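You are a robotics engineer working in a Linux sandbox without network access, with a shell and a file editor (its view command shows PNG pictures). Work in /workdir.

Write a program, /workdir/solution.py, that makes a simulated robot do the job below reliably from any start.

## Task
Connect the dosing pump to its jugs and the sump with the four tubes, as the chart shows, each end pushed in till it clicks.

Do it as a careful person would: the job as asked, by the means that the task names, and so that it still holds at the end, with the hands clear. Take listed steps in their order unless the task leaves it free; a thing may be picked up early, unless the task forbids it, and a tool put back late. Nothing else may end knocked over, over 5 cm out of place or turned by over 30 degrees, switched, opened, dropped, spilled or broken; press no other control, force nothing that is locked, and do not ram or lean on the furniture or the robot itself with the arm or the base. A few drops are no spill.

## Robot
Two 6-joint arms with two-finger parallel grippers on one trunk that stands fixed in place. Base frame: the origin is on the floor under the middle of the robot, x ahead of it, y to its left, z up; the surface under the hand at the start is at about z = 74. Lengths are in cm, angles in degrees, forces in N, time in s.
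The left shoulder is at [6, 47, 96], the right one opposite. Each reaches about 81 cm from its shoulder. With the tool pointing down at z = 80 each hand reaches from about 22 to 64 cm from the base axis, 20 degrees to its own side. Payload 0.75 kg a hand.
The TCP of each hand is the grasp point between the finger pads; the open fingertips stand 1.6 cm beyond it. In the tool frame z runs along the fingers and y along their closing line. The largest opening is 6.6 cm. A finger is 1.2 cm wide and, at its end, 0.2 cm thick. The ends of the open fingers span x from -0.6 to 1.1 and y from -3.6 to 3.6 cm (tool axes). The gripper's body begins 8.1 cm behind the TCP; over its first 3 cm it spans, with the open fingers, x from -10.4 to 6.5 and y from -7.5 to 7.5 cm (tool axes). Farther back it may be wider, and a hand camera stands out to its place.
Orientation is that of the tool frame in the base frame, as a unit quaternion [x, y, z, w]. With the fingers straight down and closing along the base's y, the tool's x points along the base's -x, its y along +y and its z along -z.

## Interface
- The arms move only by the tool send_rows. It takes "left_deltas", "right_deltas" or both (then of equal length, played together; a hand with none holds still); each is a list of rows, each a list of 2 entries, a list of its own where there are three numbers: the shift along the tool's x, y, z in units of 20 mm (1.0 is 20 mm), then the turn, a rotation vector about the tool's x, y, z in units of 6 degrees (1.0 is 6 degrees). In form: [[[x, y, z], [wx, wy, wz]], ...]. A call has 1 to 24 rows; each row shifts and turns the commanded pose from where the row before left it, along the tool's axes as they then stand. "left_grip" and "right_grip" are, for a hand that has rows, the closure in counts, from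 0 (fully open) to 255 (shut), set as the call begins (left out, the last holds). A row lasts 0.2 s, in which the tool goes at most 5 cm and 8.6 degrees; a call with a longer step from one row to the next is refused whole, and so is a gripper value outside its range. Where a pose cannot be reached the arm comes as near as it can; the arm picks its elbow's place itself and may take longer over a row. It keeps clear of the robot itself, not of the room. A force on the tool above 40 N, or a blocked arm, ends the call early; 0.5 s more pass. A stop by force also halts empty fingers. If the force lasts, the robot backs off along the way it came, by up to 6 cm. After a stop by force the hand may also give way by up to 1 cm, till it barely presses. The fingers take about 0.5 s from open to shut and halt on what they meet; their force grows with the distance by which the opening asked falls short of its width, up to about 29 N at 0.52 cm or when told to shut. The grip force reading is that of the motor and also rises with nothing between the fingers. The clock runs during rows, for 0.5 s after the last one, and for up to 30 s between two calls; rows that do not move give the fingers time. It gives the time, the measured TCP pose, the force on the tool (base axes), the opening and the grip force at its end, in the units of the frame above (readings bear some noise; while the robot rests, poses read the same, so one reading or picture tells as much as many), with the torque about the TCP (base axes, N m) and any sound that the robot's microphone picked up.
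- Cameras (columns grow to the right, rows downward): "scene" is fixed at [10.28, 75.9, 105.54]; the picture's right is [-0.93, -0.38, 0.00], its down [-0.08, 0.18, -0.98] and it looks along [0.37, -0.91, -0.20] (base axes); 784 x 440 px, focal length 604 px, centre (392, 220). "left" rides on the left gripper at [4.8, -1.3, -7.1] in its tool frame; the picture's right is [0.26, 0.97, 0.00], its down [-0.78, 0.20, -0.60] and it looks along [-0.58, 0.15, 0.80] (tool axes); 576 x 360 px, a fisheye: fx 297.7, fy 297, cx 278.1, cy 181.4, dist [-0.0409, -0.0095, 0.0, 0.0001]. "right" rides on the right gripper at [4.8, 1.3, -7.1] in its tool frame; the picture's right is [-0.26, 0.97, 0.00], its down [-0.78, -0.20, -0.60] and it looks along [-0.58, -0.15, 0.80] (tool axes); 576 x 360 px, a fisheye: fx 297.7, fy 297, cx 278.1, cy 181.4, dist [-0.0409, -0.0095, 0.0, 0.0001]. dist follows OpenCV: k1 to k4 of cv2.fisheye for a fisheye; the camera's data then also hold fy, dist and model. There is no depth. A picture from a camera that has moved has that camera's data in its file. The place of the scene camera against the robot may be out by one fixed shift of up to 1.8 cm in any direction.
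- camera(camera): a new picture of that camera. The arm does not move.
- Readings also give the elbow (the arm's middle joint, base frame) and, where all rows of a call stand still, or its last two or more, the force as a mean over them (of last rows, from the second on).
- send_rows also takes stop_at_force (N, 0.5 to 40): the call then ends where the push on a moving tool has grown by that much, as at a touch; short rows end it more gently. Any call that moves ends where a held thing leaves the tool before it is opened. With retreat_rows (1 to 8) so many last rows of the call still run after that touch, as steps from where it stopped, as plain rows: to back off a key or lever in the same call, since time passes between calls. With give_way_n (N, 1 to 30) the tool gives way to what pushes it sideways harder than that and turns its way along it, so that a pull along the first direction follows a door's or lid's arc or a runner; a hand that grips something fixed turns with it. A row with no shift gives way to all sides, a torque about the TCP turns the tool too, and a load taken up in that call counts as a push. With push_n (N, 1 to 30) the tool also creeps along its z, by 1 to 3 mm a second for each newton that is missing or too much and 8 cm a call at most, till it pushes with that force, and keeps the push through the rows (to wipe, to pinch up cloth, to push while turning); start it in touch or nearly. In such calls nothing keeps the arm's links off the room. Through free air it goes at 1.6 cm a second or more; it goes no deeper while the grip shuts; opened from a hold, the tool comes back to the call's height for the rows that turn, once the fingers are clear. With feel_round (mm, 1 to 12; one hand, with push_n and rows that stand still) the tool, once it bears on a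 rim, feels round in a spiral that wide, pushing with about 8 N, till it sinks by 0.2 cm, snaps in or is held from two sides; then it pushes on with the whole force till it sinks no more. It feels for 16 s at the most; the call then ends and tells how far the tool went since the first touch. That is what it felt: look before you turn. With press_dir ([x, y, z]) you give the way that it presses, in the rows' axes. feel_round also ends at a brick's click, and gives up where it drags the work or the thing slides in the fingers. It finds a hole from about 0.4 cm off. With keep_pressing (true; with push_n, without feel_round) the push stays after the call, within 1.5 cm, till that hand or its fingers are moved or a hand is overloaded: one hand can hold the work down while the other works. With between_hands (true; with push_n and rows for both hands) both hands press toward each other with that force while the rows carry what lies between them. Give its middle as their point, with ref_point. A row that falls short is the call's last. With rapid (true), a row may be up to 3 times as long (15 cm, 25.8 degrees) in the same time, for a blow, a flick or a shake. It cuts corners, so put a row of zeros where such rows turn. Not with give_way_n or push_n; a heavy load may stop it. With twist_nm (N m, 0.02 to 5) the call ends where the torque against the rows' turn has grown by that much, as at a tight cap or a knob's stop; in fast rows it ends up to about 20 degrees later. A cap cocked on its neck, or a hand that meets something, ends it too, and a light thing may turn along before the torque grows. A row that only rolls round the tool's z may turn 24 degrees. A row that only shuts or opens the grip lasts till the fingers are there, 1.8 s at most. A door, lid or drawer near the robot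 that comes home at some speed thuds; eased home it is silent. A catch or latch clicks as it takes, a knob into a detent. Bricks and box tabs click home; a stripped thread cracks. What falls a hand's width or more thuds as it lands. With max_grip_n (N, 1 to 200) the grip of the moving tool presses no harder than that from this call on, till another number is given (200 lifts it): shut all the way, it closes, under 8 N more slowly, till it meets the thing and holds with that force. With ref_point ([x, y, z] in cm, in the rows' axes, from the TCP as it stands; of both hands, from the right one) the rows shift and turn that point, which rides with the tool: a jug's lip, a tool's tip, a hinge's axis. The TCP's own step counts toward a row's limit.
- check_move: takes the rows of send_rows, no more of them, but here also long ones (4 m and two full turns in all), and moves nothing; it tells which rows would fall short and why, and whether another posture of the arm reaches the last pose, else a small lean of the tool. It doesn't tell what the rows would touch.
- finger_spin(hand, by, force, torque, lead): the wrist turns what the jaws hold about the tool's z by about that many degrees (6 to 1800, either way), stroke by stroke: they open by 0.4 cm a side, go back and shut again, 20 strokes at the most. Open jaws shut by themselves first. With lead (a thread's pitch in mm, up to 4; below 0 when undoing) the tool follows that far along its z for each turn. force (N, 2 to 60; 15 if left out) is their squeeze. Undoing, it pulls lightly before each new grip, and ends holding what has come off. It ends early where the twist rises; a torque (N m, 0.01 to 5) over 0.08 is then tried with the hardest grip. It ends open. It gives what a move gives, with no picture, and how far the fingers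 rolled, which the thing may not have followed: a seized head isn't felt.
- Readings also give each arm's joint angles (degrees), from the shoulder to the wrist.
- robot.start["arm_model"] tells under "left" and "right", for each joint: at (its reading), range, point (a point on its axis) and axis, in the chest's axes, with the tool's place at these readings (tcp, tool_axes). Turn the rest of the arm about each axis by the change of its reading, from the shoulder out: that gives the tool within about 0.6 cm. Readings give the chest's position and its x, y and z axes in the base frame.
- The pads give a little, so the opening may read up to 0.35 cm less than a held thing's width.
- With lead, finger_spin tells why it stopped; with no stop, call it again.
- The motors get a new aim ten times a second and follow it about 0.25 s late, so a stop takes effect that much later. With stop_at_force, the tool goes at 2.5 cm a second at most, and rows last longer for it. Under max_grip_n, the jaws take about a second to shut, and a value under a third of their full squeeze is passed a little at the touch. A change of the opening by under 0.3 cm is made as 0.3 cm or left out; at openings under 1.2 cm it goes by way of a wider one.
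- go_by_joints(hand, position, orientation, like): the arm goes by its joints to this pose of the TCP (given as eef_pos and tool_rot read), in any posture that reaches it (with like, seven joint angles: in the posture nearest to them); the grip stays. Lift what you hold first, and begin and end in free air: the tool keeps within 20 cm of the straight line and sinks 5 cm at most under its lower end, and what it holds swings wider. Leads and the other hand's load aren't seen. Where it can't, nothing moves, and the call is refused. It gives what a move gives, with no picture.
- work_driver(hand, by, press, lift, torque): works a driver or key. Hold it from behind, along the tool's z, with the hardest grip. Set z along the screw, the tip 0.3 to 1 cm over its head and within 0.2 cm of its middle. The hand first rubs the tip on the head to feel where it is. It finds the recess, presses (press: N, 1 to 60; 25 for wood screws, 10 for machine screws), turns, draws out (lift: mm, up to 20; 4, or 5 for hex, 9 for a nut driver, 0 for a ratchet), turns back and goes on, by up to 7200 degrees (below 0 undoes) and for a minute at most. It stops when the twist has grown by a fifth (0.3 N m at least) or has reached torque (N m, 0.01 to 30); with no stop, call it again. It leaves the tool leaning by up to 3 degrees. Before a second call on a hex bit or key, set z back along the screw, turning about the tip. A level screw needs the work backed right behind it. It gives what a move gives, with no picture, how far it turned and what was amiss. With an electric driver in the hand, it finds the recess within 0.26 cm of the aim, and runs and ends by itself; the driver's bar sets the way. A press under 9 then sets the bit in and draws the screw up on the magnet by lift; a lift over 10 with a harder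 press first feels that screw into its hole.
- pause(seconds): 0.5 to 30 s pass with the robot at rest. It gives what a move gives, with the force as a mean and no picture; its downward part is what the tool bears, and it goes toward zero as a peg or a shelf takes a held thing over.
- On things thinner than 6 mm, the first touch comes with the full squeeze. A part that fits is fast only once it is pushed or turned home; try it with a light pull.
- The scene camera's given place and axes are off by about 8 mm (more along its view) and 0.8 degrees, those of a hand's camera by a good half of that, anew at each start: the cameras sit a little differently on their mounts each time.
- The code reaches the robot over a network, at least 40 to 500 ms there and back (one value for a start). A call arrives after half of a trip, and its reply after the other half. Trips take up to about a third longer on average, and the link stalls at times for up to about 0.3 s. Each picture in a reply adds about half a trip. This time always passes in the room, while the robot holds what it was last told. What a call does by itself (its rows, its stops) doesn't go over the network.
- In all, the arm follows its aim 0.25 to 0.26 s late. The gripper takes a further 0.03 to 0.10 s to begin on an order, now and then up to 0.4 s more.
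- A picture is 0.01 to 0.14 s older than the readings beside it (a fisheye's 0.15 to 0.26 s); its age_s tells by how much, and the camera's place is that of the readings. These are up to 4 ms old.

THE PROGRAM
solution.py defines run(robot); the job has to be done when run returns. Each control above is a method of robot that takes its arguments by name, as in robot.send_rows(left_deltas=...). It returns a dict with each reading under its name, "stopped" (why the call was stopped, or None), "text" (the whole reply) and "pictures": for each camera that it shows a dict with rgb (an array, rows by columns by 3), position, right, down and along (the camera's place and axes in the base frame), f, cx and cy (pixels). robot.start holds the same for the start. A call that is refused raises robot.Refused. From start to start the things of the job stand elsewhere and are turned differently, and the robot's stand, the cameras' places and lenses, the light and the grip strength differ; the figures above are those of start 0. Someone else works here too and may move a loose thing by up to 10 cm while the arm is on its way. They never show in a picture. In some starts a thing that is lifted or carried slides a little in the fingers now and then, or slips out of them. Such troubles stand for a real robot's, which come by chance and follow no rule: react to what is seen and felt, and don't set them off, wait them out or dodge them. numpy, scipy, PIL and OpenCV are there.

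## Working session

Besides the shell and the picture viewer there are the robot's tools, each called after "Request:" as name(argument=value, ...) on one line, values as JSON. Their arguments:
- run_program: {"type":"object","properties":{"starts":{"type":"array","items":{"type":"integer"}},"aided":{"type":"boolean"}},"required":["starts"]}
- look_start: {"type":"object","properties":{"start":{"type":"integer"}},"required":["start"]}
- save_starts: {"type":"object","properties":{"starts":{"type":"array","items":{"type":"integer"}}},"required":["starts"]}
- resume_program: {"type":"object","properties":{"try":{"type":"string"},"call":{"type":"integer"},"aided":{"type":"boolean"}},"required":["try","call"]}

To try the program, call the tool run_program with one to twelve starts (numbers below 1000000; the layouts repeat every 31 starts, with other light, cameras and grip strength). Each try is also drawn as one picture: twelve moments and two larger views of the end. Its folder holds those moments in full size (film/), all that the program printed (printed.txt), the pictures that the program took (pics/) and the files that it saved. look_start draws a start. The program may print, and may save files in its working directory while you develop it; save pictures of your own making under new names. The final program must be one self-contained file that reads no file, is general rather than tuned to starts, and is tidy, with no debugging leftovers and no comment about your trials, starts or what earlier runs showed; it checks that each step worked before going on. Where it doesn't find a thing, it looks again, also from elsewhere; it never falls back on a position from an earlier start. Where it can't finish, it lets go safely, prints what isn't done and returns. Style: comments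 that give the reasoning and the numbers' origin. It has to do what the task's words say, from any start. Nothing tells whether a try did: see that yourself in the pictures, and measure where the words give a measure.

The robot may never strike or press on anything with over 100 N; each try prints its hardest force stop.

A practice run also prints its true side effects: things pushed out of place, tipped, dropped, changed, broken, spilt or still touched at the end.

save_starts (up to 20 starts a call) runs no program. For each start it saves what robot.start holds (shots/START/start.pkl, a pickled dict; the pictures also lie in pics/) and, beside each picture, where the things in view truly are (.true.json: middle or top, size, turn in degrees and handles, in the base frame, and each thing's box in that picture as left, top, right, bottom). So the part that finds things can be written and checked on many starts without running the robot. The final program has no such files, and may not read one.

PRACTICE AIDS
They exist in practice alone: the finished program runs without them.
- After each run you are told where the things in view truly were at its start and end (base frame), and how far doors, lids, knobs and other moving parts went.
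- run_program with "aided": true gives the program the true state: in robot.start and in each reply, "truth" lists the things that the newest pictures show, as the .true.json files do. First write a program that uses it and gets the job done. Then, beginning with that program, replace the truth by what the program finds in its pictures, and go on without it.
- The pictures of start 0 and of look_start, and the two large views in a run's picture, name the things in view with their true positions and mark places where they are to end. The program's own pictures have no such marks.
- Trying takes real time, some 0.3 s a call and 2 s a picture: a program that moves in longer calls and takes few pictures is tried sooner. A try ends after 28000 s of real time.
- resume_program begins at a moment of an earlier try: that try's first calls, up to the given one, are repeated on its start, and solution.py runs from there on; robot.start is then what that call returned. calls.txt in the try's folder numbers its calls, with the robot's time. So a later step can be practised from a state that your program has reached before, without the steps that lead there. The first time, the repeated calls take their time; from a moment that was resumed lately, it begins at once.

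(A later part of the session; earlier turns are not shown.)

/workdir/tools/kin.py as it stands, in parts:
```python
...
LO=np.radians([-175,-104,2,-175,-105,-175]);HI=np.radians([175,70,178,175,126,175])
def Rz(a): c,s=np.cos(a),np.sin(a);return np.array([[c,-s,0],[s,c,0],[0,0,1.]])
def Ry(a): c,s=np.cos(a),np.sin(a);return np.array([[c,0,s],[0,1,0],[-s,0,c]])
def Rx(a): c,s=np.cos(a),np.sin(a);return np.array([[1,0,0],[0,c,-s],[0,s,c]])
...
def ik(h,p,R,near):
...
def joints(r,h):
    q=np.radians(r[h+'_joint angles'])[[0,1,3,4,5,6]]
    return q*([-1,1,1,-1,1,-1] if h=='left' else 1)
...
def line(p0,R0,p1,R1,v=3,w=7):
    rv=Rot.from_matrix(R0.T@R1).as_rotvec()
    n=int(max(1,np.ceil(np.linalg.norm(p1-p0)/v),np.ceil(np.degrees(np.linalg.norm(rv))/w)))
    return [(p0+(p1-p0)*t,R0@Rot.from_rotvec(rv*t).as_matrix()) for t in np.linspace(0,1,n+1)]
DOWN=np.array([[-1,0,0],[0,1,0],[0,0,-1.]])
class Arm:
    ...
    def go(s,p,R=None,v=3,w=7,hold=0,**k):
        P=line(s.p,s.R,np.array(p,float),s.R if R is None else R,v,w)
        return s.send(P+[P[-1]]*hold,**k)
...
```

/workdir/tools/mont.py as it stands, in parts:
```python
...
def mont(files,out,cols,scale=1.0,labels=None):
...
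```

```bash
cd /workdir; ls -l --time-style=full-iso runs/005_start*/{solution.py,printed.txt,film.png}
cat > solution.py <<'E'
import sys,pickle;sys.path.insert(0,'/workdir/tools')
from kin import *
def run(robot):
    D=[]
    def shot(A,tag):
        c=robot.camera(camera=A.h);D.append(dict(h=A.h,tag=tag,pic=c['pictures'][A.h],r={k:v for k,v in A.r.items() if k not in('pictures','text','truth','arm_model')},truth=c.get('truth')))
    arms={h:Arm(robot,h) for h in ['left','right']}
    arms['right'].go([30,-40,108],DOWN)
    for h in ['left','right']:
        A=arms[h];sg=1 if h=='left' else -1
        A.go([30,20*sg,102],DOWN,hold=1,grip=0)
        for p,R in [([30,20,100],DOWN),([30,5,98],Rx(-.3*sg)@DOWN),([44,28,98],DOWN),([44,10,98],DOWN),([46,2,94],Rx(-.4*sg)@DOWN),([44,8,94],Rz(-.2*sg)@Ry(-.6)@DOWN),([46,8,90],Rz(-.2*sg)@Ry(-1.)@DOWN),([47,20,92],Rz(-.0*sg)@Ry(-1.)@DOWN),([46,-3,90],Rz(-.3*sg)@Ry(-1.)@DOWN),([36,10,98],DOWN),
                    ([35,5,92],Rz(sg*np.pi/2)@Ry(.5)@DOWN),([35,5,84],Rz(sg*np.pi/2)@Ry(.5)@DOWN),([35,15,98],DOWN)]:
            p=np.array(p,float)*[1,sg,1]
            q=ik(h,p,R,joints(A.r,h))
            if q is None or (q<LO).any() or (q>HI).any(): print('no',h,p,q);continue
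            A.go(p,R,hold=2);shot(A,'s')
        A.go([30,40*sg,108],DOWN)
    pickle.dump(D,open('data.pkl','wb'))
E
```

```text
-rw-r--r-- 1 agent agent 1382763 1970-01-01 00:00:00.000000000 +0000 runs/005_start0/film.png
-rw-r--r-- 1 agent agent    3931 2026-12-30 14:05:10.686494889 +0000 runs/005_start0/printed.txt
-rw-r--r-- 1 agent agent     830 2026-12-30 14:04:29.931435487 +0000 runs/005_start0/solution.py
-rw-r--r-- 1 agent agent 1397824 1970-01-01 00:00:00.000000000 +0000 runs/005_start1/film.png
-rw-r--r-- 1 agent agent    3920 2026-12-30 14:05:15.922816925 +0000 runs/005_start1/printed.txt
-rw-r--r-- 1 agent agent     830 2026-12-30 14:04:29.616259895 +0000 runs/005_start1/solution.py
```

Request:
run_program(starts=[0,1,3,4], aided=true)

```text
start 0: the program ran to its end; ended at 75 s after 57 calls; force stops 0; side effects: none; picture: runs/006_start0/film.png
truly, at the start (base frame, cm): red dosing tube middle [35.8, 4.9, 74.3]; red tube plug middle [29.0, -4.7, 74.8], turned -19.0 degrees; red tube plug middle [33.3, -6.3, 74.8], turned 158.0 degrees; blue dosing tube middle [30.5, 20.3, 74.4]; blue tube plug middle [28.7, 8.7, 74.8], turned -179.0 degrees; blue tube plug middle [33.3, 8.9, 74.8], turned 6.0 degrees; red dosing tube middle [28.1, -34.3, 74.4]; red tube plug middle [26.5, -22.7, 74.8], turned -2.0 degrees; red tube plug middle [31.1, -23.0, 74.8], turned 175.0 degrees; blue dosing tube middle [38.5, -32.1, 74.4]; blue tube plug middle [37.3, -20.5, 74.8], turned 173.0 degrees; blue tube plug middle [41.9, -20.9, 74.8], turned -2.0 degrees; nano sump middle [50.9, -29.0, 79.3], turned -88.0 degrees; twin dosing pump middle [52.0, -5.0, 78.0], turned -85.0 degrees; buffer jug middle [50.6, 12.3, 79.9], turned -107.0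 degrees; calcium jug middle [50.6, 24.3, 79.9], turned -91.0 degrees
truly, at the end (base frame, cm): red dosing tube middle [35.8, 4.9, 74.3]; red tube plug middle [29.0, -4.7, 74.8], turned -19.0 degrees; red tube plug middle [33.3, -6.3, 74.8], turned 158.0 degrees; blue dosing tube middle [30.5, 20.3, 74.4]; blue tube plug middle [28.7, 8.7, 74.8], turned -179.0 degrees; blue tube plug middle [33.3, 8.9, 74.8], turned 6.0 degrees; red dosing tube middle [28.1, -34.3, 74.4]; red tube plug middle [26.5, -22.7, 74.8], turned -2.0 degrees; red tube plug middle [31.1, -23.0, 74.8], turned 175.0 degrees; blue dosing tube middle [38.5, -32.1, 74.4]; blue tube plug middle [37.3, -20.5, 74.8], turned 173.0 degrees; blue tube plug middle [41.9, -20.9, 74.8], turned -2.0 degrees; nano sump middle [50.9, -29.0, 79.3], turned -88.0 degrees; calcium jug middle [50.6, 24.3, 79.9], turned -91.0 degrees

start 1: the program ran to its end; ended at 86 s after 57 calls; force stops 0; side effects: none; picture: runs/006_start1/film.png
truly, at the start (base frame, cm): red dosing tube middle [42.1, 14.3, 74.5]; red tube plug middle [42.3, 2.1, 74.8], turned -8.0 degrees; red tube plug middle [50.5, 5.5, 74.8], turned 28.0 degrees; blue dosing tube middle [38.5, 9.7, 74.4]; blue tube plug middle [33.5, -0.9, 74.8], turned 165.0 degrees; blue tube plug middle [38.0, -2.0, 74.8], turned 123.0 degrees; red dosing tube middle [36.7, -28.2, 74.5]; red tube plug middle [33.0, -16.5, 74.8], turned 8.0 degrees; red tube plug middle [38.2, -17.0, 74.8], turned -37.0 degrees; blue dosing tube middle [42.7, -26.4, 74.8]; blue tube plug middle [45.4, -15.5, 74.7], turned 171.0 degrees; blue tube plug middle [48.2, -16.5, 74.8], turned 161.0 degrees; buffer jug middle [58.1, 17.8, 79.9],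 turned -92.0 degrees; calcium jug middle [58.0, 28.2, 79.9], turned -91.0 degrees; twin dosing pump middle [57.0, -0.2, 78.0], turned -89.0 degrees; nano sump middle [57.8, -22.3, 79.3], turned -86.0 degrees
truly, at the end (base frame, cm): red dosing tube middle [42.1, 14.3, 74.5]; red tube plug middle [42.3, 2.1, 74.8], turned -8.0 degrees; red tube plug middle [50.5, 5.5, 74.8], turned 28.0 degrees; blue dosing tube middle [38.5, 9.7, 74.4]; blue tube plug middle [33.5, -0.9, 74.8], turned 165.0 degrees; blue tube plug middle [38.0, -2.0, 74.8], turned 123.0 degrees; red dosing tube middle [36.7, -28.2, 74.5]; red tube plug middle [33.0, -16.5, 74.8], turned 8.0 degrees; red tube plug middle [38.2, -17.0, 74.8], turned -37.0 degrees; blue dosing tube middle [42.7, -26.4, 74.8]; blue tube plug middle [45.4, -15.5, 74.7], turned 171.0 degrees; blue tube plug middle [48.2, -16.5, 74.8], turned 161.0 degrees; calcium jug middle [58.0, 28.2, 79.9], turned -91.0 degrees; nano sump middle [57.8, -22.3, 79.3], turned -86.0 degrees

start 3: the program ran to its end; ended at 83 s after 57 calls; force stops 0; side effects: none; picture: runs/006_start3/film.png
truly, at the start (base frame, cm): red dosing tube middle [45.2, 15.6, 74.3]; red tube plug middle [40.0, 6.1, 74.8], turned -30.0 degrees; red tube plug middle [44.0, 3.7, 74.8], turned 148.0 degrees; blue dosing tube middle [27.6, -0.9, 74.3]; blue tube plug middle [29.8, -12.3, 74.8], turned -158.0 degrees; blue tube plug middle [34.1, -10.6, 74.8], turned -161.0 degrees; red dosing tube middle [36.1, -37.1, 74.6]; red tube plug middle [27.6, -28.7, 74.8], turned -115.0 degrees; red tube plug middle [34.4, -25.1, 74.8], turned -74.0 degrees; blue dosing tube middle [34.6, -31.7, 74.8]; blue tube plug middle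 [40.0, -21.7, 74.9], turned -44.0 degrees; blue tube plug middle [43.7, -25.1, 74.7], turned -60.0 degrees; buffer jug middle [57.2, 8.2, 79.9], turned -88.0 degrees; calcium jug middle [54.2, 19.0, 79.9], turned -88.0 degrees; twin dosing pump middle [54.8, -9.0, 78.0], turned -81.0 degrees
truly, at the end (base frame, cm): red dosing tube middle [45.2, 15.6, 74.3]; red tube plug middle [40.0, 6.1, 74.8], turned -30.0 degrees; red tube plug middle [44.0, 3.7, 74.8], turned 148.0 degrees; blue dosing tube middle [27.6, -0.9, 74.3]; blue tube plug middle [29.8, -12.3, 74.8], turned -158.0 degrees; blue tube plug middle [34.1, -10.6, 74.8], turned -161.0 degrees; red dosing tube middle [36.1, -37.1, 74.6]; red tube plug middle [27.6, -28.7, 74.8], turned -115.0 degrees; red tube plug middle [34.4, -25.1, 74.8], turned -74.0 degrees; blue dosing tube middle [34.6, -31.7, 74.8]; blue tube plug middle [40.0, -21.7, 74.9], turned -44.0 degrees; blue tube plug middle [43.7, -25.1, 74.7], turned -60.0 degrees; nano sump middle [57.6, -34.3, 79.3], turned -97.0 degrees; calcium jug middle [54.2, 19.0, 79.9], turned -88.0 degrees

start 4: the program ran to its end; ended at 79 s after 57 calls; force stops 0; side effects: none; picture: runs/006_start4/film.png
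truly, at the start (base frame, cm): red dosing tube middle [35.8, 27.4, 74.4]; red tube plug middle [36.5, 15.8, 74.8], turned 17.0 degrees; red tube plug middle [41.0, 16.9, 74.8], turned -168.0 degrees; blue dosing tube middle [28.0, 33.3, 74.4]; blue tube plug middle [28.1, 21.6, 74.8], turned -170.0 degrees; blue tube plug middle [32.6, 22.5, 74.8], turned 14.0 degrees; red dosing tube middle [29.2, -3.6, 74.4]; red tube plug middle [24.0, 6.9, 74.8], turned 17.0 degrees; red tube plug middle [28.5, 8.1, 74.8], turned -167.0 degrees; blue dosing tube middle [31.5, -15.7, 74.5]; blue tube plug middle [33.6, -4.1, 74.8], turned -109.0 degrees; blue tube plug middle [38.1, -6.1, 74.8], turned 155.0 degrees; calcium jug middle [50.5, 34.1, 79.9], turned -93.0 degrees; buffer jug middle [51.7, 22.4, 79.9], turned -93.0 degrees; nano sump middle [51.3, -19.3, 79.3], turned -97.0 degrees; twin dosing pump middle [50.2, 6.2, 78.0], turned -93.0 degrees
truly, at the end (base frame, cm): red dosing tube middle [35.8, 27.4, 74.4]; red tube plug middle [36.5, 15.8, 74.8], turned 17.0 degrees; red tube plug middle [41.0, 16.9, 74.8], turned -168.0 degrees; blue dosing tube middle [28.0, 33.3, 74.4]; blue tube plug middle [28.1, 21.6, 74.8], turned -170.0 degrees; blue tube plug middle [32.6, 22.5, 74.8], turned 14.0 degrees; red dosing tube middle [29.2, -3.6, 74.4]; red tube plug middle [24.0, 6.9, 74.8], turned 17.0 degrees; red tube plug middle [28.5, 8.1, 74.8], turned -167.0 degrees; blue dosing tube middle [31.5, -15.7, 74.5]; blue tube plug middle [33.6, -4.1, 74.8], turned -109.0 degrees; blue tube plug middle [38.1, -6.1, 74.8], turned 155.0 degrees; calcium jug middle [50.5, 34.1, 79.9], turned -93.0 degrees; buffer jug middle [51.7, 22.4, 79.9], turned -93.0 degrees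; nano sump middle [51.3, -19.3, 79.3], turned -97.0 degrees
```

```bash
cd /workdir; ls -l --time-style=full-iso runs/006_start*/{solution.py,data.pkl} | awk '{print $7,$9}'; cat runs/006_start*/printed.txt; python3 - <<'E'
import pickle,sys,cv2
sys.path.insert(0,'tools');from mont import mont
D=pickle.load(open('runs/006_start0/data.pkl','rb'))
mont([d['pic']['rgb'][...,::-1] for d in D[0:12]],'v/a.png',3,1)
E
```

```text
14:07:27.574499892 runs/006_start0/data.pkl
14:06:09.311856993 runs/006_start0/solution.py
14:07:37.094500240 runs/006_start1/data.pkl
14:06:10.256864527 runs/006_start1/solution.py
14:07:34.858500158 runs/006_start3/data.pkl
14:06:10.407110748 runs/006_start3/solution.py
14:07:30.078499983 runs/006_start4/data.pkl
14:06:10.428317117 runs/006_start4/solution.py
```

View /workdir/v/a.png

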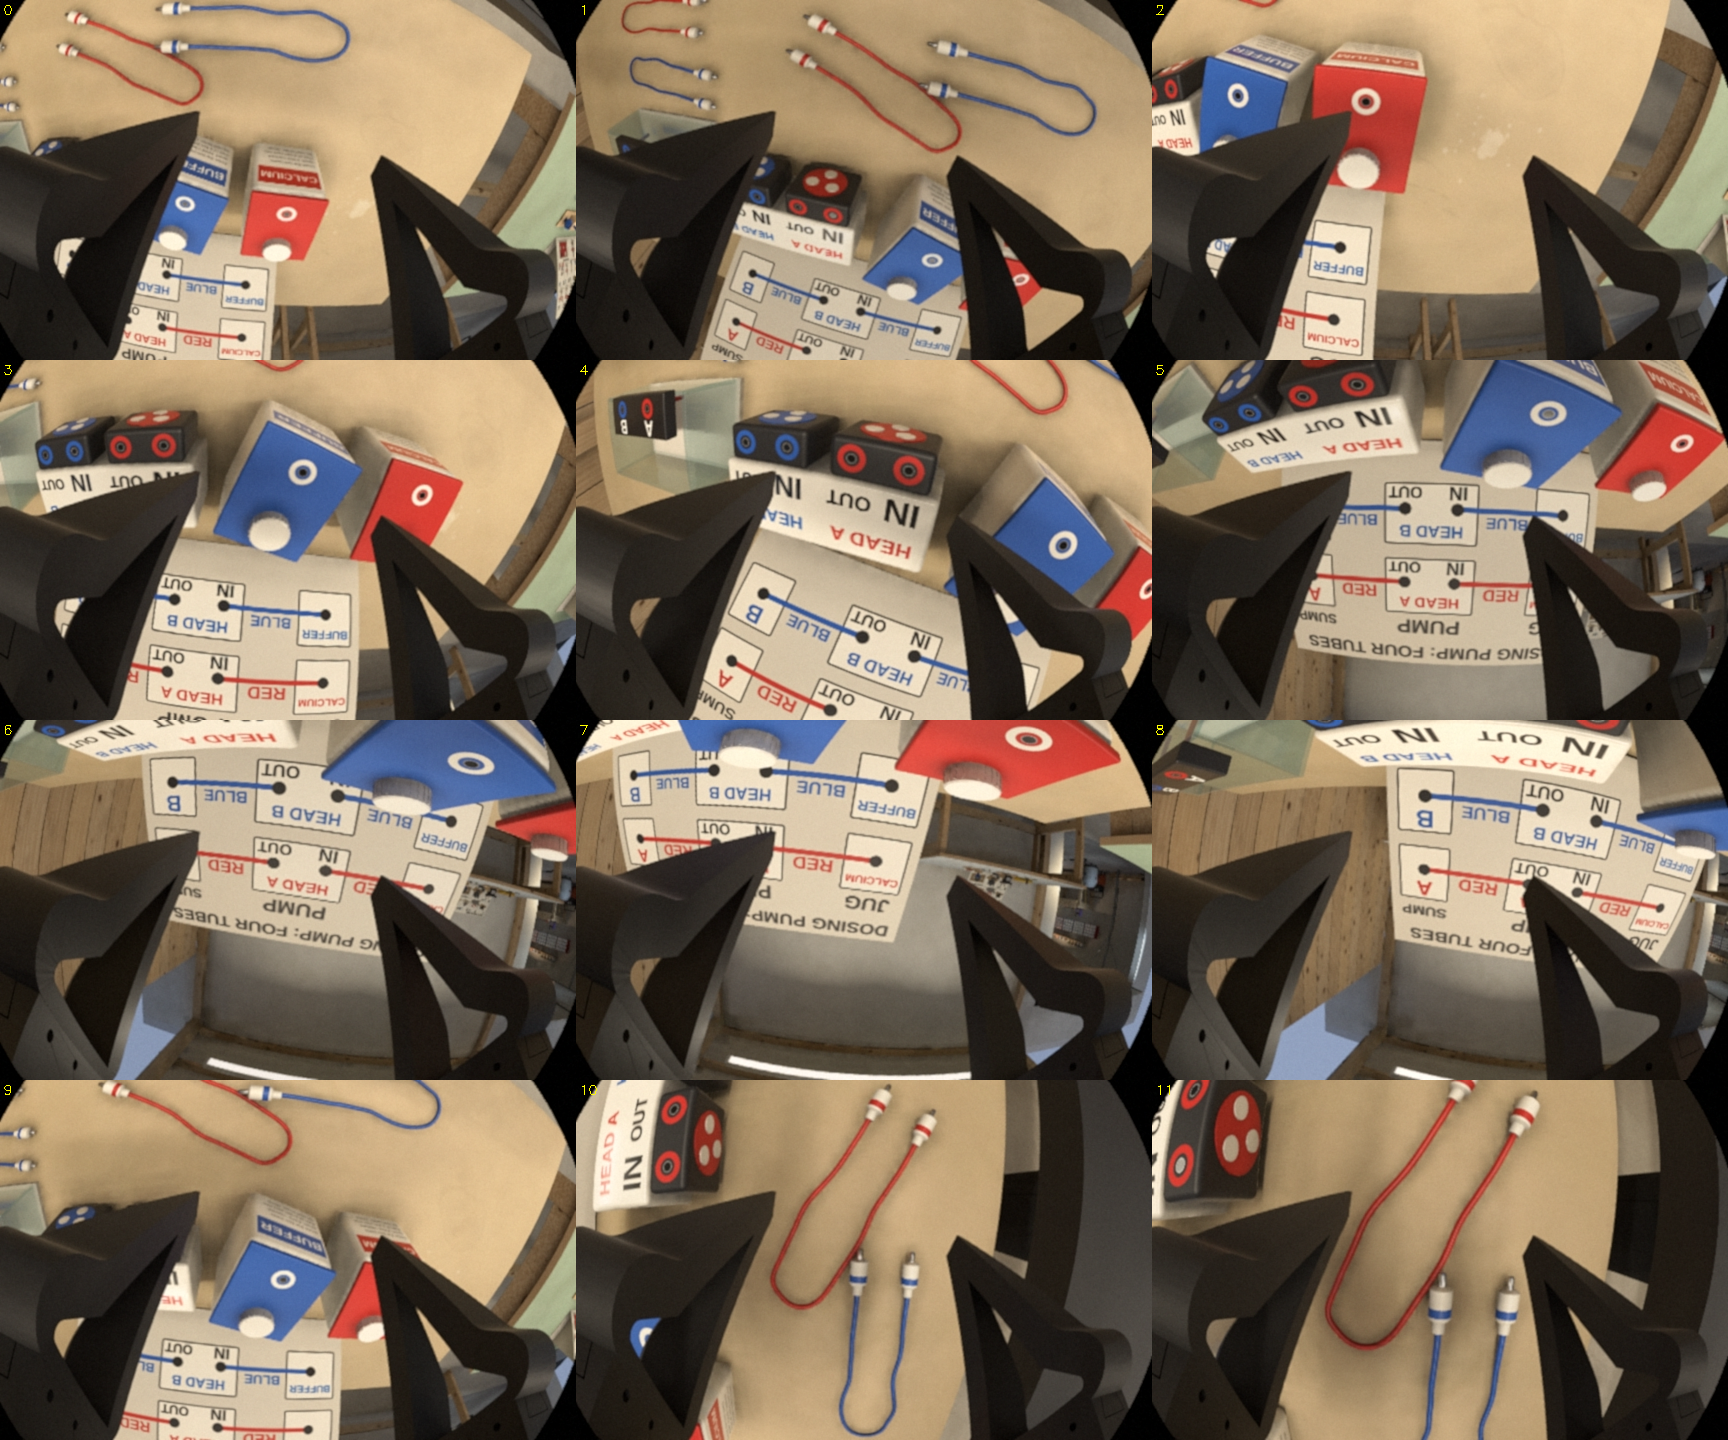

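```bash
cd /workdir; cat > tools/cam.py <<'E'
import numpy as np,cv2
class Cam:
    def __init__(s,pic):
        s.rgb=pic['rgb'];s.C=np.array(pic['position'],float);R=np.array([pic['right'],pic['down'],pic['along']],float).T
        u,_,v=np.linalg.svd(R);s.R=u@v
        s.f=np.array([pic['f'],pic.get('fy',pic['f'])]);s.c=np.array([pic['cx'],pic['cy']]);s.k=pic.get('dist') if pic.get('model')=='fisheye' else None
    def projc(s,X):
        if s.k is None: return X[...,:2]/X[...,2:]*s.f+s.c
        r=np.hypot(X[...,0],X[...,1])+1e-12;t=np.arctan2(r,X[...,2]);t2=t*t;k=s.k
        return X[...,:2]*(t*(1+t2*(k[0]+t2*(k[1]+t2*(k[2]+t2*k[3]))))/r)[...,None]*s.f+s.c
    def proj(s,P): return s.projc((np.asarray(P,float)-s.C)@s.R)
    def rayc(s,uv):
        x=(np.asarray(uv,float)-s.c)/s.f
        if s.k is None: d=np.concatenate([x,np.ones_like(x[...,:1])],-1);return d/np.linalg.norm(d,axis=-1,keepdims=True)
        r=np.linalg.norm(x,axis=-1)+1e-12;t=r.copy();k=s.k
        for _ in range(8): t2=t*t;t=r/(1+t2*(k[0]+t2*(k[1]+t2*(k[2]+t2*k[3]))))
        return np.concatenate([x*(np.sin(t)/r)[...,None],np.cos(t)[...,None]],-1)
    def ray(s,uv): return s.rayc(uv)@s.R.T
    def onz(s,uv,z):
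        d=s.ray(uv);return s.C+d*((z-s.C[2])/d[...,2])[...,None]
    def ortho(s,x0,x1,y0,y1,z,ppc):
        x=np.arange(x1,x0,-1/ppc);y=np.arange(y1,y0,-1/ppc)
        P=np.stack([*np.meshgrid(x,y,indexing='ij'),np.full((len(x),len(y)),z)],-1)
        uv=s.proj(P).astype(np.float32)
        return cv2.remap(s.rgb,uv[...,0],uv[...,1],cv2.INTER_CUBIC)
E
python3 - <<'E'
import pickle,sys,cv2,numpy as np
sys.path.insert(0,'tools');from mont import mont;from cam import *
np.set_printoptions(precision=2,suppress=True,linewidth=200)
for s in [0,1,3,4]:
    D=pickle.load(open(f'runs/006_start{s}/data.pkl','rb'))
    o=[]
    for i in [0,1,3,9,10,11,13,14,16,22,23,24]:
        c=Cam(D[i]['pic']);sg=1 if i<13 else -1
        P=np.array([[x,y*sg,74] for x in range(28,42) for y in range(0,24)])
        uv=c.proj(P).astype(int);ok=(uv[:,1]>0)&(uv[:,1]<110)&(uv[:,0]>50)&(uv[:,0]<520)
        if ok.sum()>10:o.append(np.median(c.rgb[uv[ok,1],uv[ok,0]],0).astype(int))
    print(s,*o)
D=pickle.load(open(f'runs/006_start0/data.pkl','rb'))
ims=[Cam(D[3]['pic']).ortho(40,60,-18,32,84.6,30),Cam(D[4]['pic']).ortho(42,60,-18,32,81.6,30),Cam(D[15]['pic']).ortho(42,60,-45,5,84.6,30)]
mont([i[...,::-1] for i in ims],'v/a.png',1,1)
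E
```

```text
0 [195 164 122] [165 139 102] [219 186 140] [198 168 126] [176 146 107] [173 145 104] [189 160 117] [174 144 105] [177 150 109] [177 149 108] [170 142 105] [201 168 124]
1 [207 182 137] [222 195 146] [230 201 156] [221 196 149] [175 153 115] [174 150 115] [247 215 163] [212 183 137] [242 210 160] [227 198 149] [245 219 170] [254 232 180]
3 [213 189 149] [207 182 145] [225 199 159] [214 190 151] [211 185 147] [202 179 141] [220 198 162] [195 175 143] [208 188 151] [199 178 144] [220 200 164] [235 216 177]
4 [170 155 122] [170 154 122] [155 143 113] [158 144 114] [154 140 109] [153 138 109] [165 148 118] [154 137 110] [170 153 121] [166 148 118] [177 160 129] [192 173 139]
```

View /workdir/v/a.png

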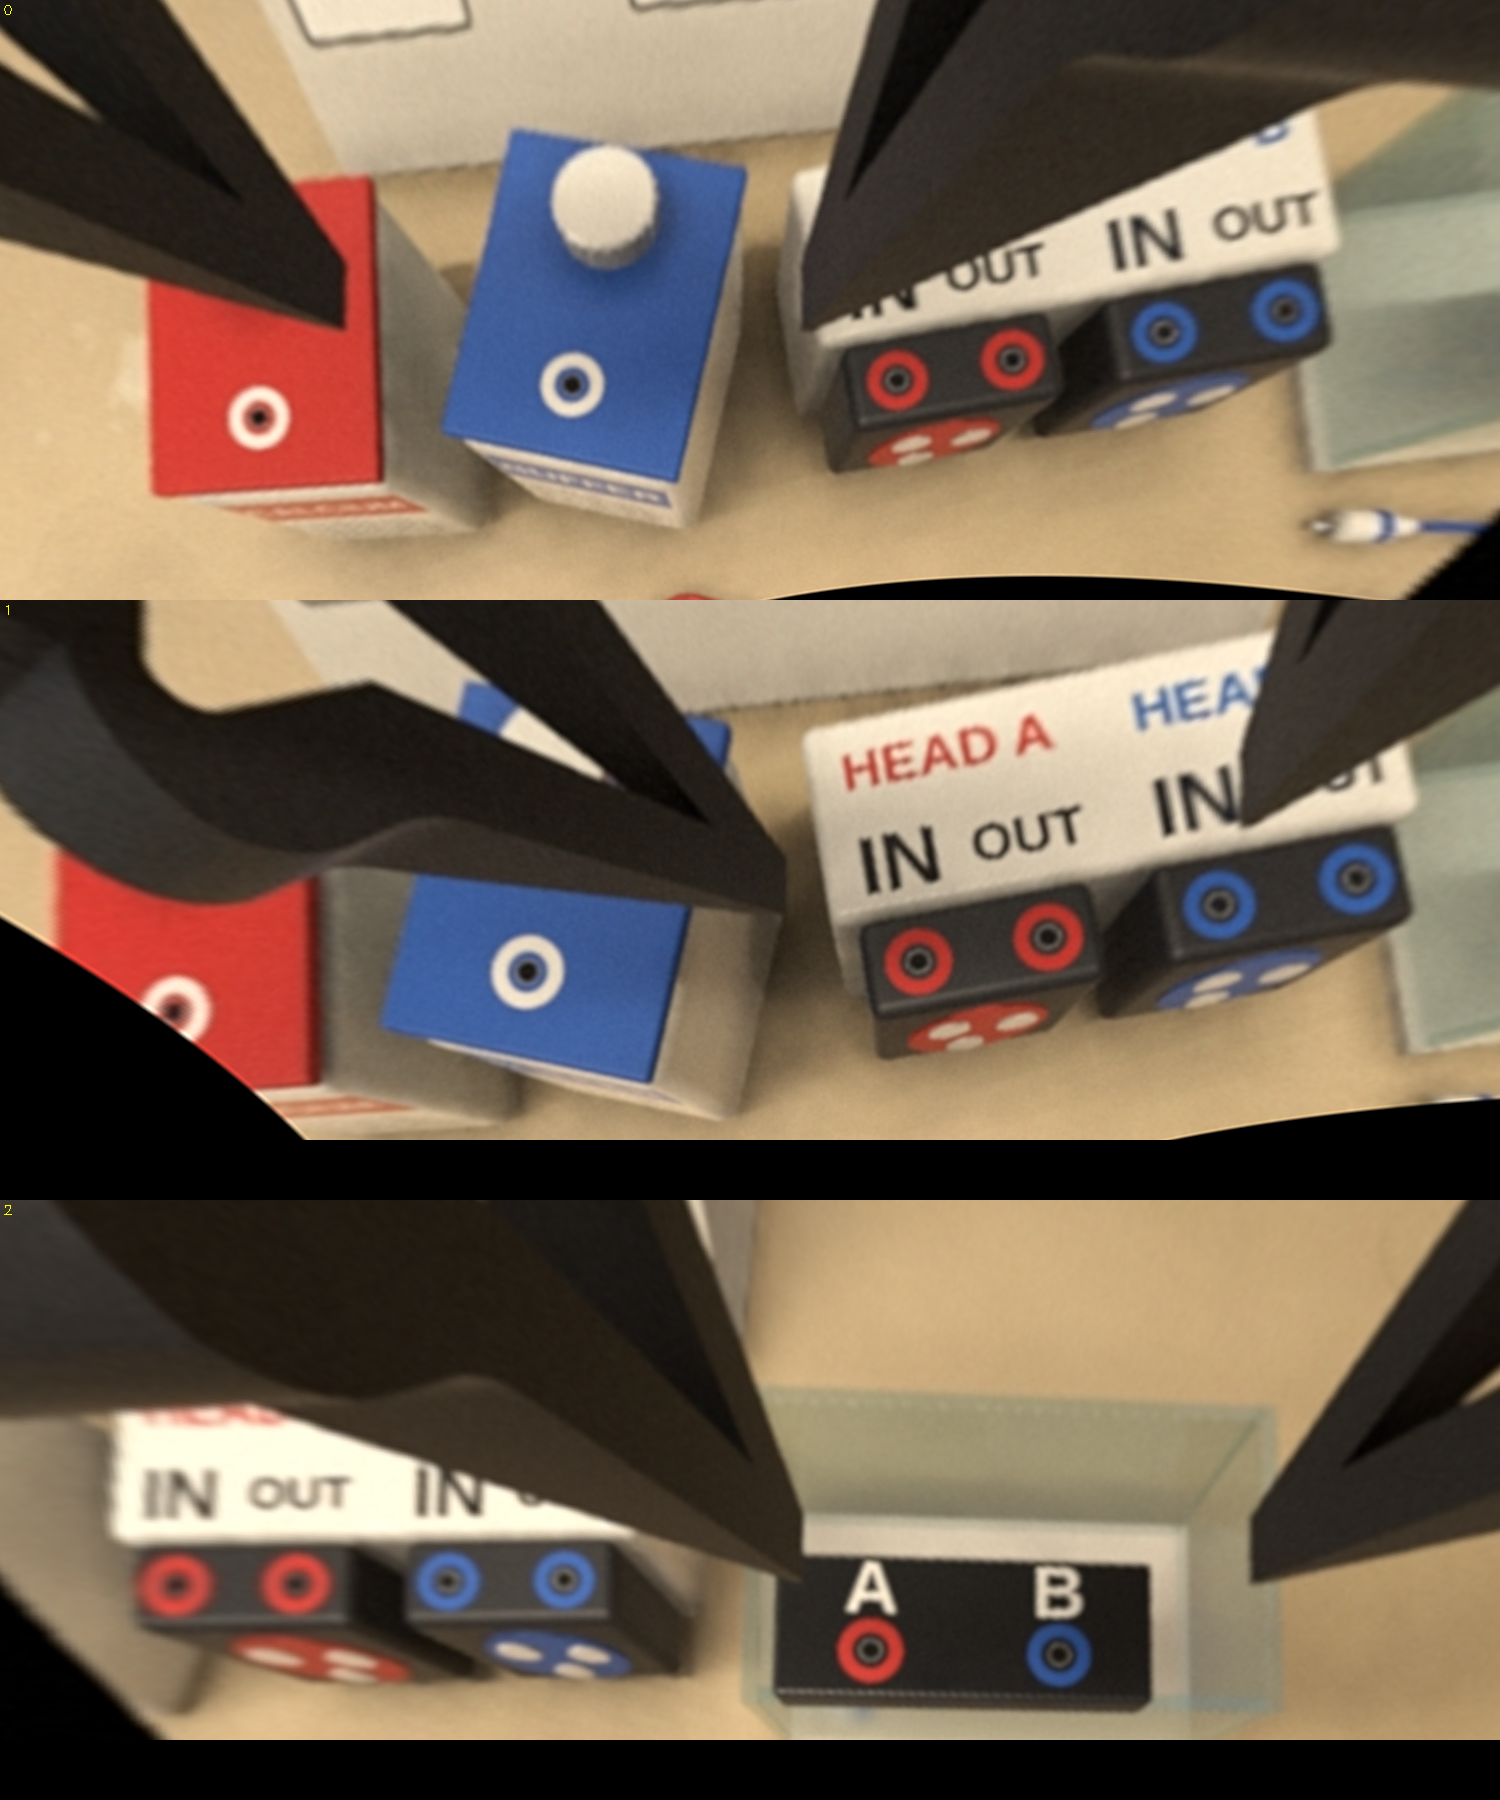

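```bash
cd /workdir; cat > tools/vis0.py <<'E'
import numpy as np,cv2
from cam import Cam
from scipy.ndimage import map_coordinates
def unit(v): return v/np.linalg.norm(v,axis=-1,keepdims=True)
def ramp(x,a,b): return np.clip((x-a)/(b-a),0,1)
def sample(img,uv):
    sh=uv.shape[:-1];m=uv.reshape(-1,2).astype(np.float32);n=len(m);pad=(-n)%512
    m=np.concatenate([m,np.zeros((pad,2),np.float32)]).reshape(-1,512,2)
    o=cv2.remap(img,m,None,cv2.INTER_LINEAR,borderMode=cv2.BORDER_CONSTANT)
    return o.reshape((-1,)+img.shape[2:])[:n].reshape(sh+img.shape[2:])
TABLE_TINT=np.array([1,.885,.735])
def gains(cams):
    px=[]
    for c in cams:
        P=np.array([[x,y,74] for x in np.arange(26,44,.5) for y in np.arange(-35,35,.5)])
        v=sample(c.rgb.astype(np.float32),c.proj(P));px.append(v[(v[:,0]>90)&(v.max(1)<252)])
    m=np.median(np.concatenate(px)/np.concatenate(px)[:,:1],0)
    return TABLE_TINT/m
class View(Cam):
    def __init__(s,pic,g):
        super().__init__(pic)
        im=cv2.GaussianBlur(s.rgb.astype(np.float32),(0,0),.6)*g.astype(np.float32);s.im=im
        R,G,B=im[...,0],im[...,1],im[...,2]
        s.sig={'red':R-G,'blue':B-R}
        s.col={'red':ramp((R-G)/(R+20),.2,.45),'blue':ramp((B-R)/(B+20),.08,.33)}
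        s.white=ramp(B/(R+1),.78,.9)*ramp(G,55,90)*(1-s.col['blue'])
        s.dark=1-ramp(im.max(2),70,130)
def find_plugs(v,colour,z=74.75,thr=.35):
    col=v.col[colour]
    near=cv2.dilate(v.white,np.ones((9,9)))>.6
    yy,xx=np.nonzero((col>.35)&near)
    uv=np.c_[xx,yy].astype(float)
    ok=v.ray(uv)[:,2]<-.35;uv=uv[ok]
    P=v.onz(uv,z+.6);ok=(P[:,0]>15)&(P[:,0]<68)&(abs(P[:,1])<60);P=P[ok]
    if not len(P): return []
    _,i=np.unique(np.round(P[:,:2]/.15),axis=0,return_index=True);P=P[i]
    w=unit(v.C-P);uv=v.proj(P);J=np.stack([(v.proj(P+e*.1)-uv)*10 for e in np.eye(3)],-1)
    best=np.zeros(len(P));ang=np.zeros(len(P))
    grid=lambda S,T,r:[(s,r*np.sin(np.radians(t)),r*np.cos(np.radians(t))-.75) for s in S for t in T]
    parts=[grid([0],[-45,-20,0,20,45],.75),grid([.7,1.05,1.4],[-40,0,40],.75),grid([-.55],[-25,0,25],.65)+grid([-1.],[0],.35),grid([-1.9,-2.3],[0],.2),[(s,t,-.75) for s in (0,.6,1.2) for t in (-1.15,1.15)]]
    sl=np.cumsum([0]+[len(p) for p in parts]);T=np.concatenate(parts)
    both=np.dstack([col,v.white])
    for a in np.radians(np.arange(0,360,10)):
        d=np.array([np.cos(a),np.sin(a),0]);n=unit(w-(w@d)[:,None]*d);t=np.cross(d,n)
        B=J@np.stack([np.broadcast_to(d,n.shape),t,n],-1)
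        f=sample(both,uv[:,None]+np.einsum('nij,kj->nki',B,T))
        m=[f[:,i:j].mean(1) for i,j in zip(sl,sl[1:])]
        sc=m[0][:,0]*m[1][:,1]**1.5*(.25+.75*m[2][:,1])*(1-m[2][:,0])*(.4+.6*m[3][:,0])*(1-.8*m[4].sum(1).clip(0,1))
        up=sc>best;best[up]=sc[up];ang[up]=a
    out=[]
    for i in np.argsort(-best):
        if best[i]<thr: break
        d=np.array([np.cos(ang[i]),np.sin(ang[i]),0]);n=unit(w[i]-(w[i]@d)*d);c=P[i]-.75*n
        c=v.C+(c-v.C)*(z-v.C[2])/(c[2]-v.C[2])
        if all(np.linalg.norm(c-o[0])>1.2 for o in out): out.append((c,d,best[i]))
    return out
def find_rings(v,colour,z,jug,thr=.35):
    col=v.col[colour];ppc=10
    x=np.arange(36,68,1/ppc);y=np.arange(-55,48,1/ppc)
    P=np.stack([*np.meshgrid(x,y,indexing='ij'),np.full((len(x),len(y)),z)],-1)
    uv=v.proj(P).astype(np.float32)
    c=cv2.remap(col,uv,None,1);w=cv2.remap(v.white,uv,None,1);dk=cv2.remap(v.dark,uv,None,1)
    r=np.hypot(*np.mgrid[-17:18,-17:18])/ppc
    def ann(im,a,b): k=((r>=a)&(r<=b)).astype(np.float32);return cv2.filter2D(im,-1,k/k.sum())
    if jug: sc=ann(w,.68,.98)**2*ann(c,1.25,1.6)**2*(1-ann(w,.3,.5))
    else: sc=ann(c,.68,.98)**2*ann(dk*(1-c),1.25,1.5)*(1-ann(c,0,.45))
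    pk=(sc>=cv2.dilate(sc,np.ones((15,15))))&(sc>thr)
    return [(P[i,j],sc[i,j]) for i,j in zip(*np.nonzero(pk))]
E
cat > tools/t1.py <<'E'
import pickle,sys,cv2,numpy as np,time
sys.path.insert(0,'tools');from mont import mont;from vis0 import *
np.set_printoptions(precision=2,suppress=True,linewidth=200)
s=sys.argv[1]
D=pickle.load(open(f'runs/006_start{s}/data.pkl','rb'))
G={h:gains([Cam(d['pic']) for d in D if d['h']==h]) for h in ['left','right']};print(G)
ims=[];t=time.time()
for i in [0,1,3,4,10,11,13,14,15,16,17,24]:
    v=View(D[i]['pic'],G[D[i]['h']]);im=v.rgb[...,::-1].copy()
    for col in ['red','blue']:
        for c,d,sc in find_plugs(v,col,thr=.12):
            a,b=v.proj([c,c+2.7*d]).astype(int);cv2.line(im,a,b,(0,255,0),1);cv2.putText(im,'%.2f'%sc,a+[0,-8],0,.4,(0,0,0) if sc>.3 else (255,0,255),1)
        for z,jug in [(84.6,1),(84.6,0),(81,0)]:
            for c,sc in find_rings(v,col,z,jug,.15):
                a=v.proj(c).astype(int);cv2.circle(im,a,2,(0,255,0),1);cv2.putText(im,'%.2f'%sc,a+[5,-8 if z>83 else 15],0,.4,(0,255,0),1)
    ims.append(im)
print(time.time()-t)
mont(ims,'v/a.png',3,1)
E
python3 tools/t1.py 1
```

```text
{'left': array([1.  , 1.01, 1.11]), 'right': array([1.  , 1.02, 1.13])}
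9.839471817016602
```

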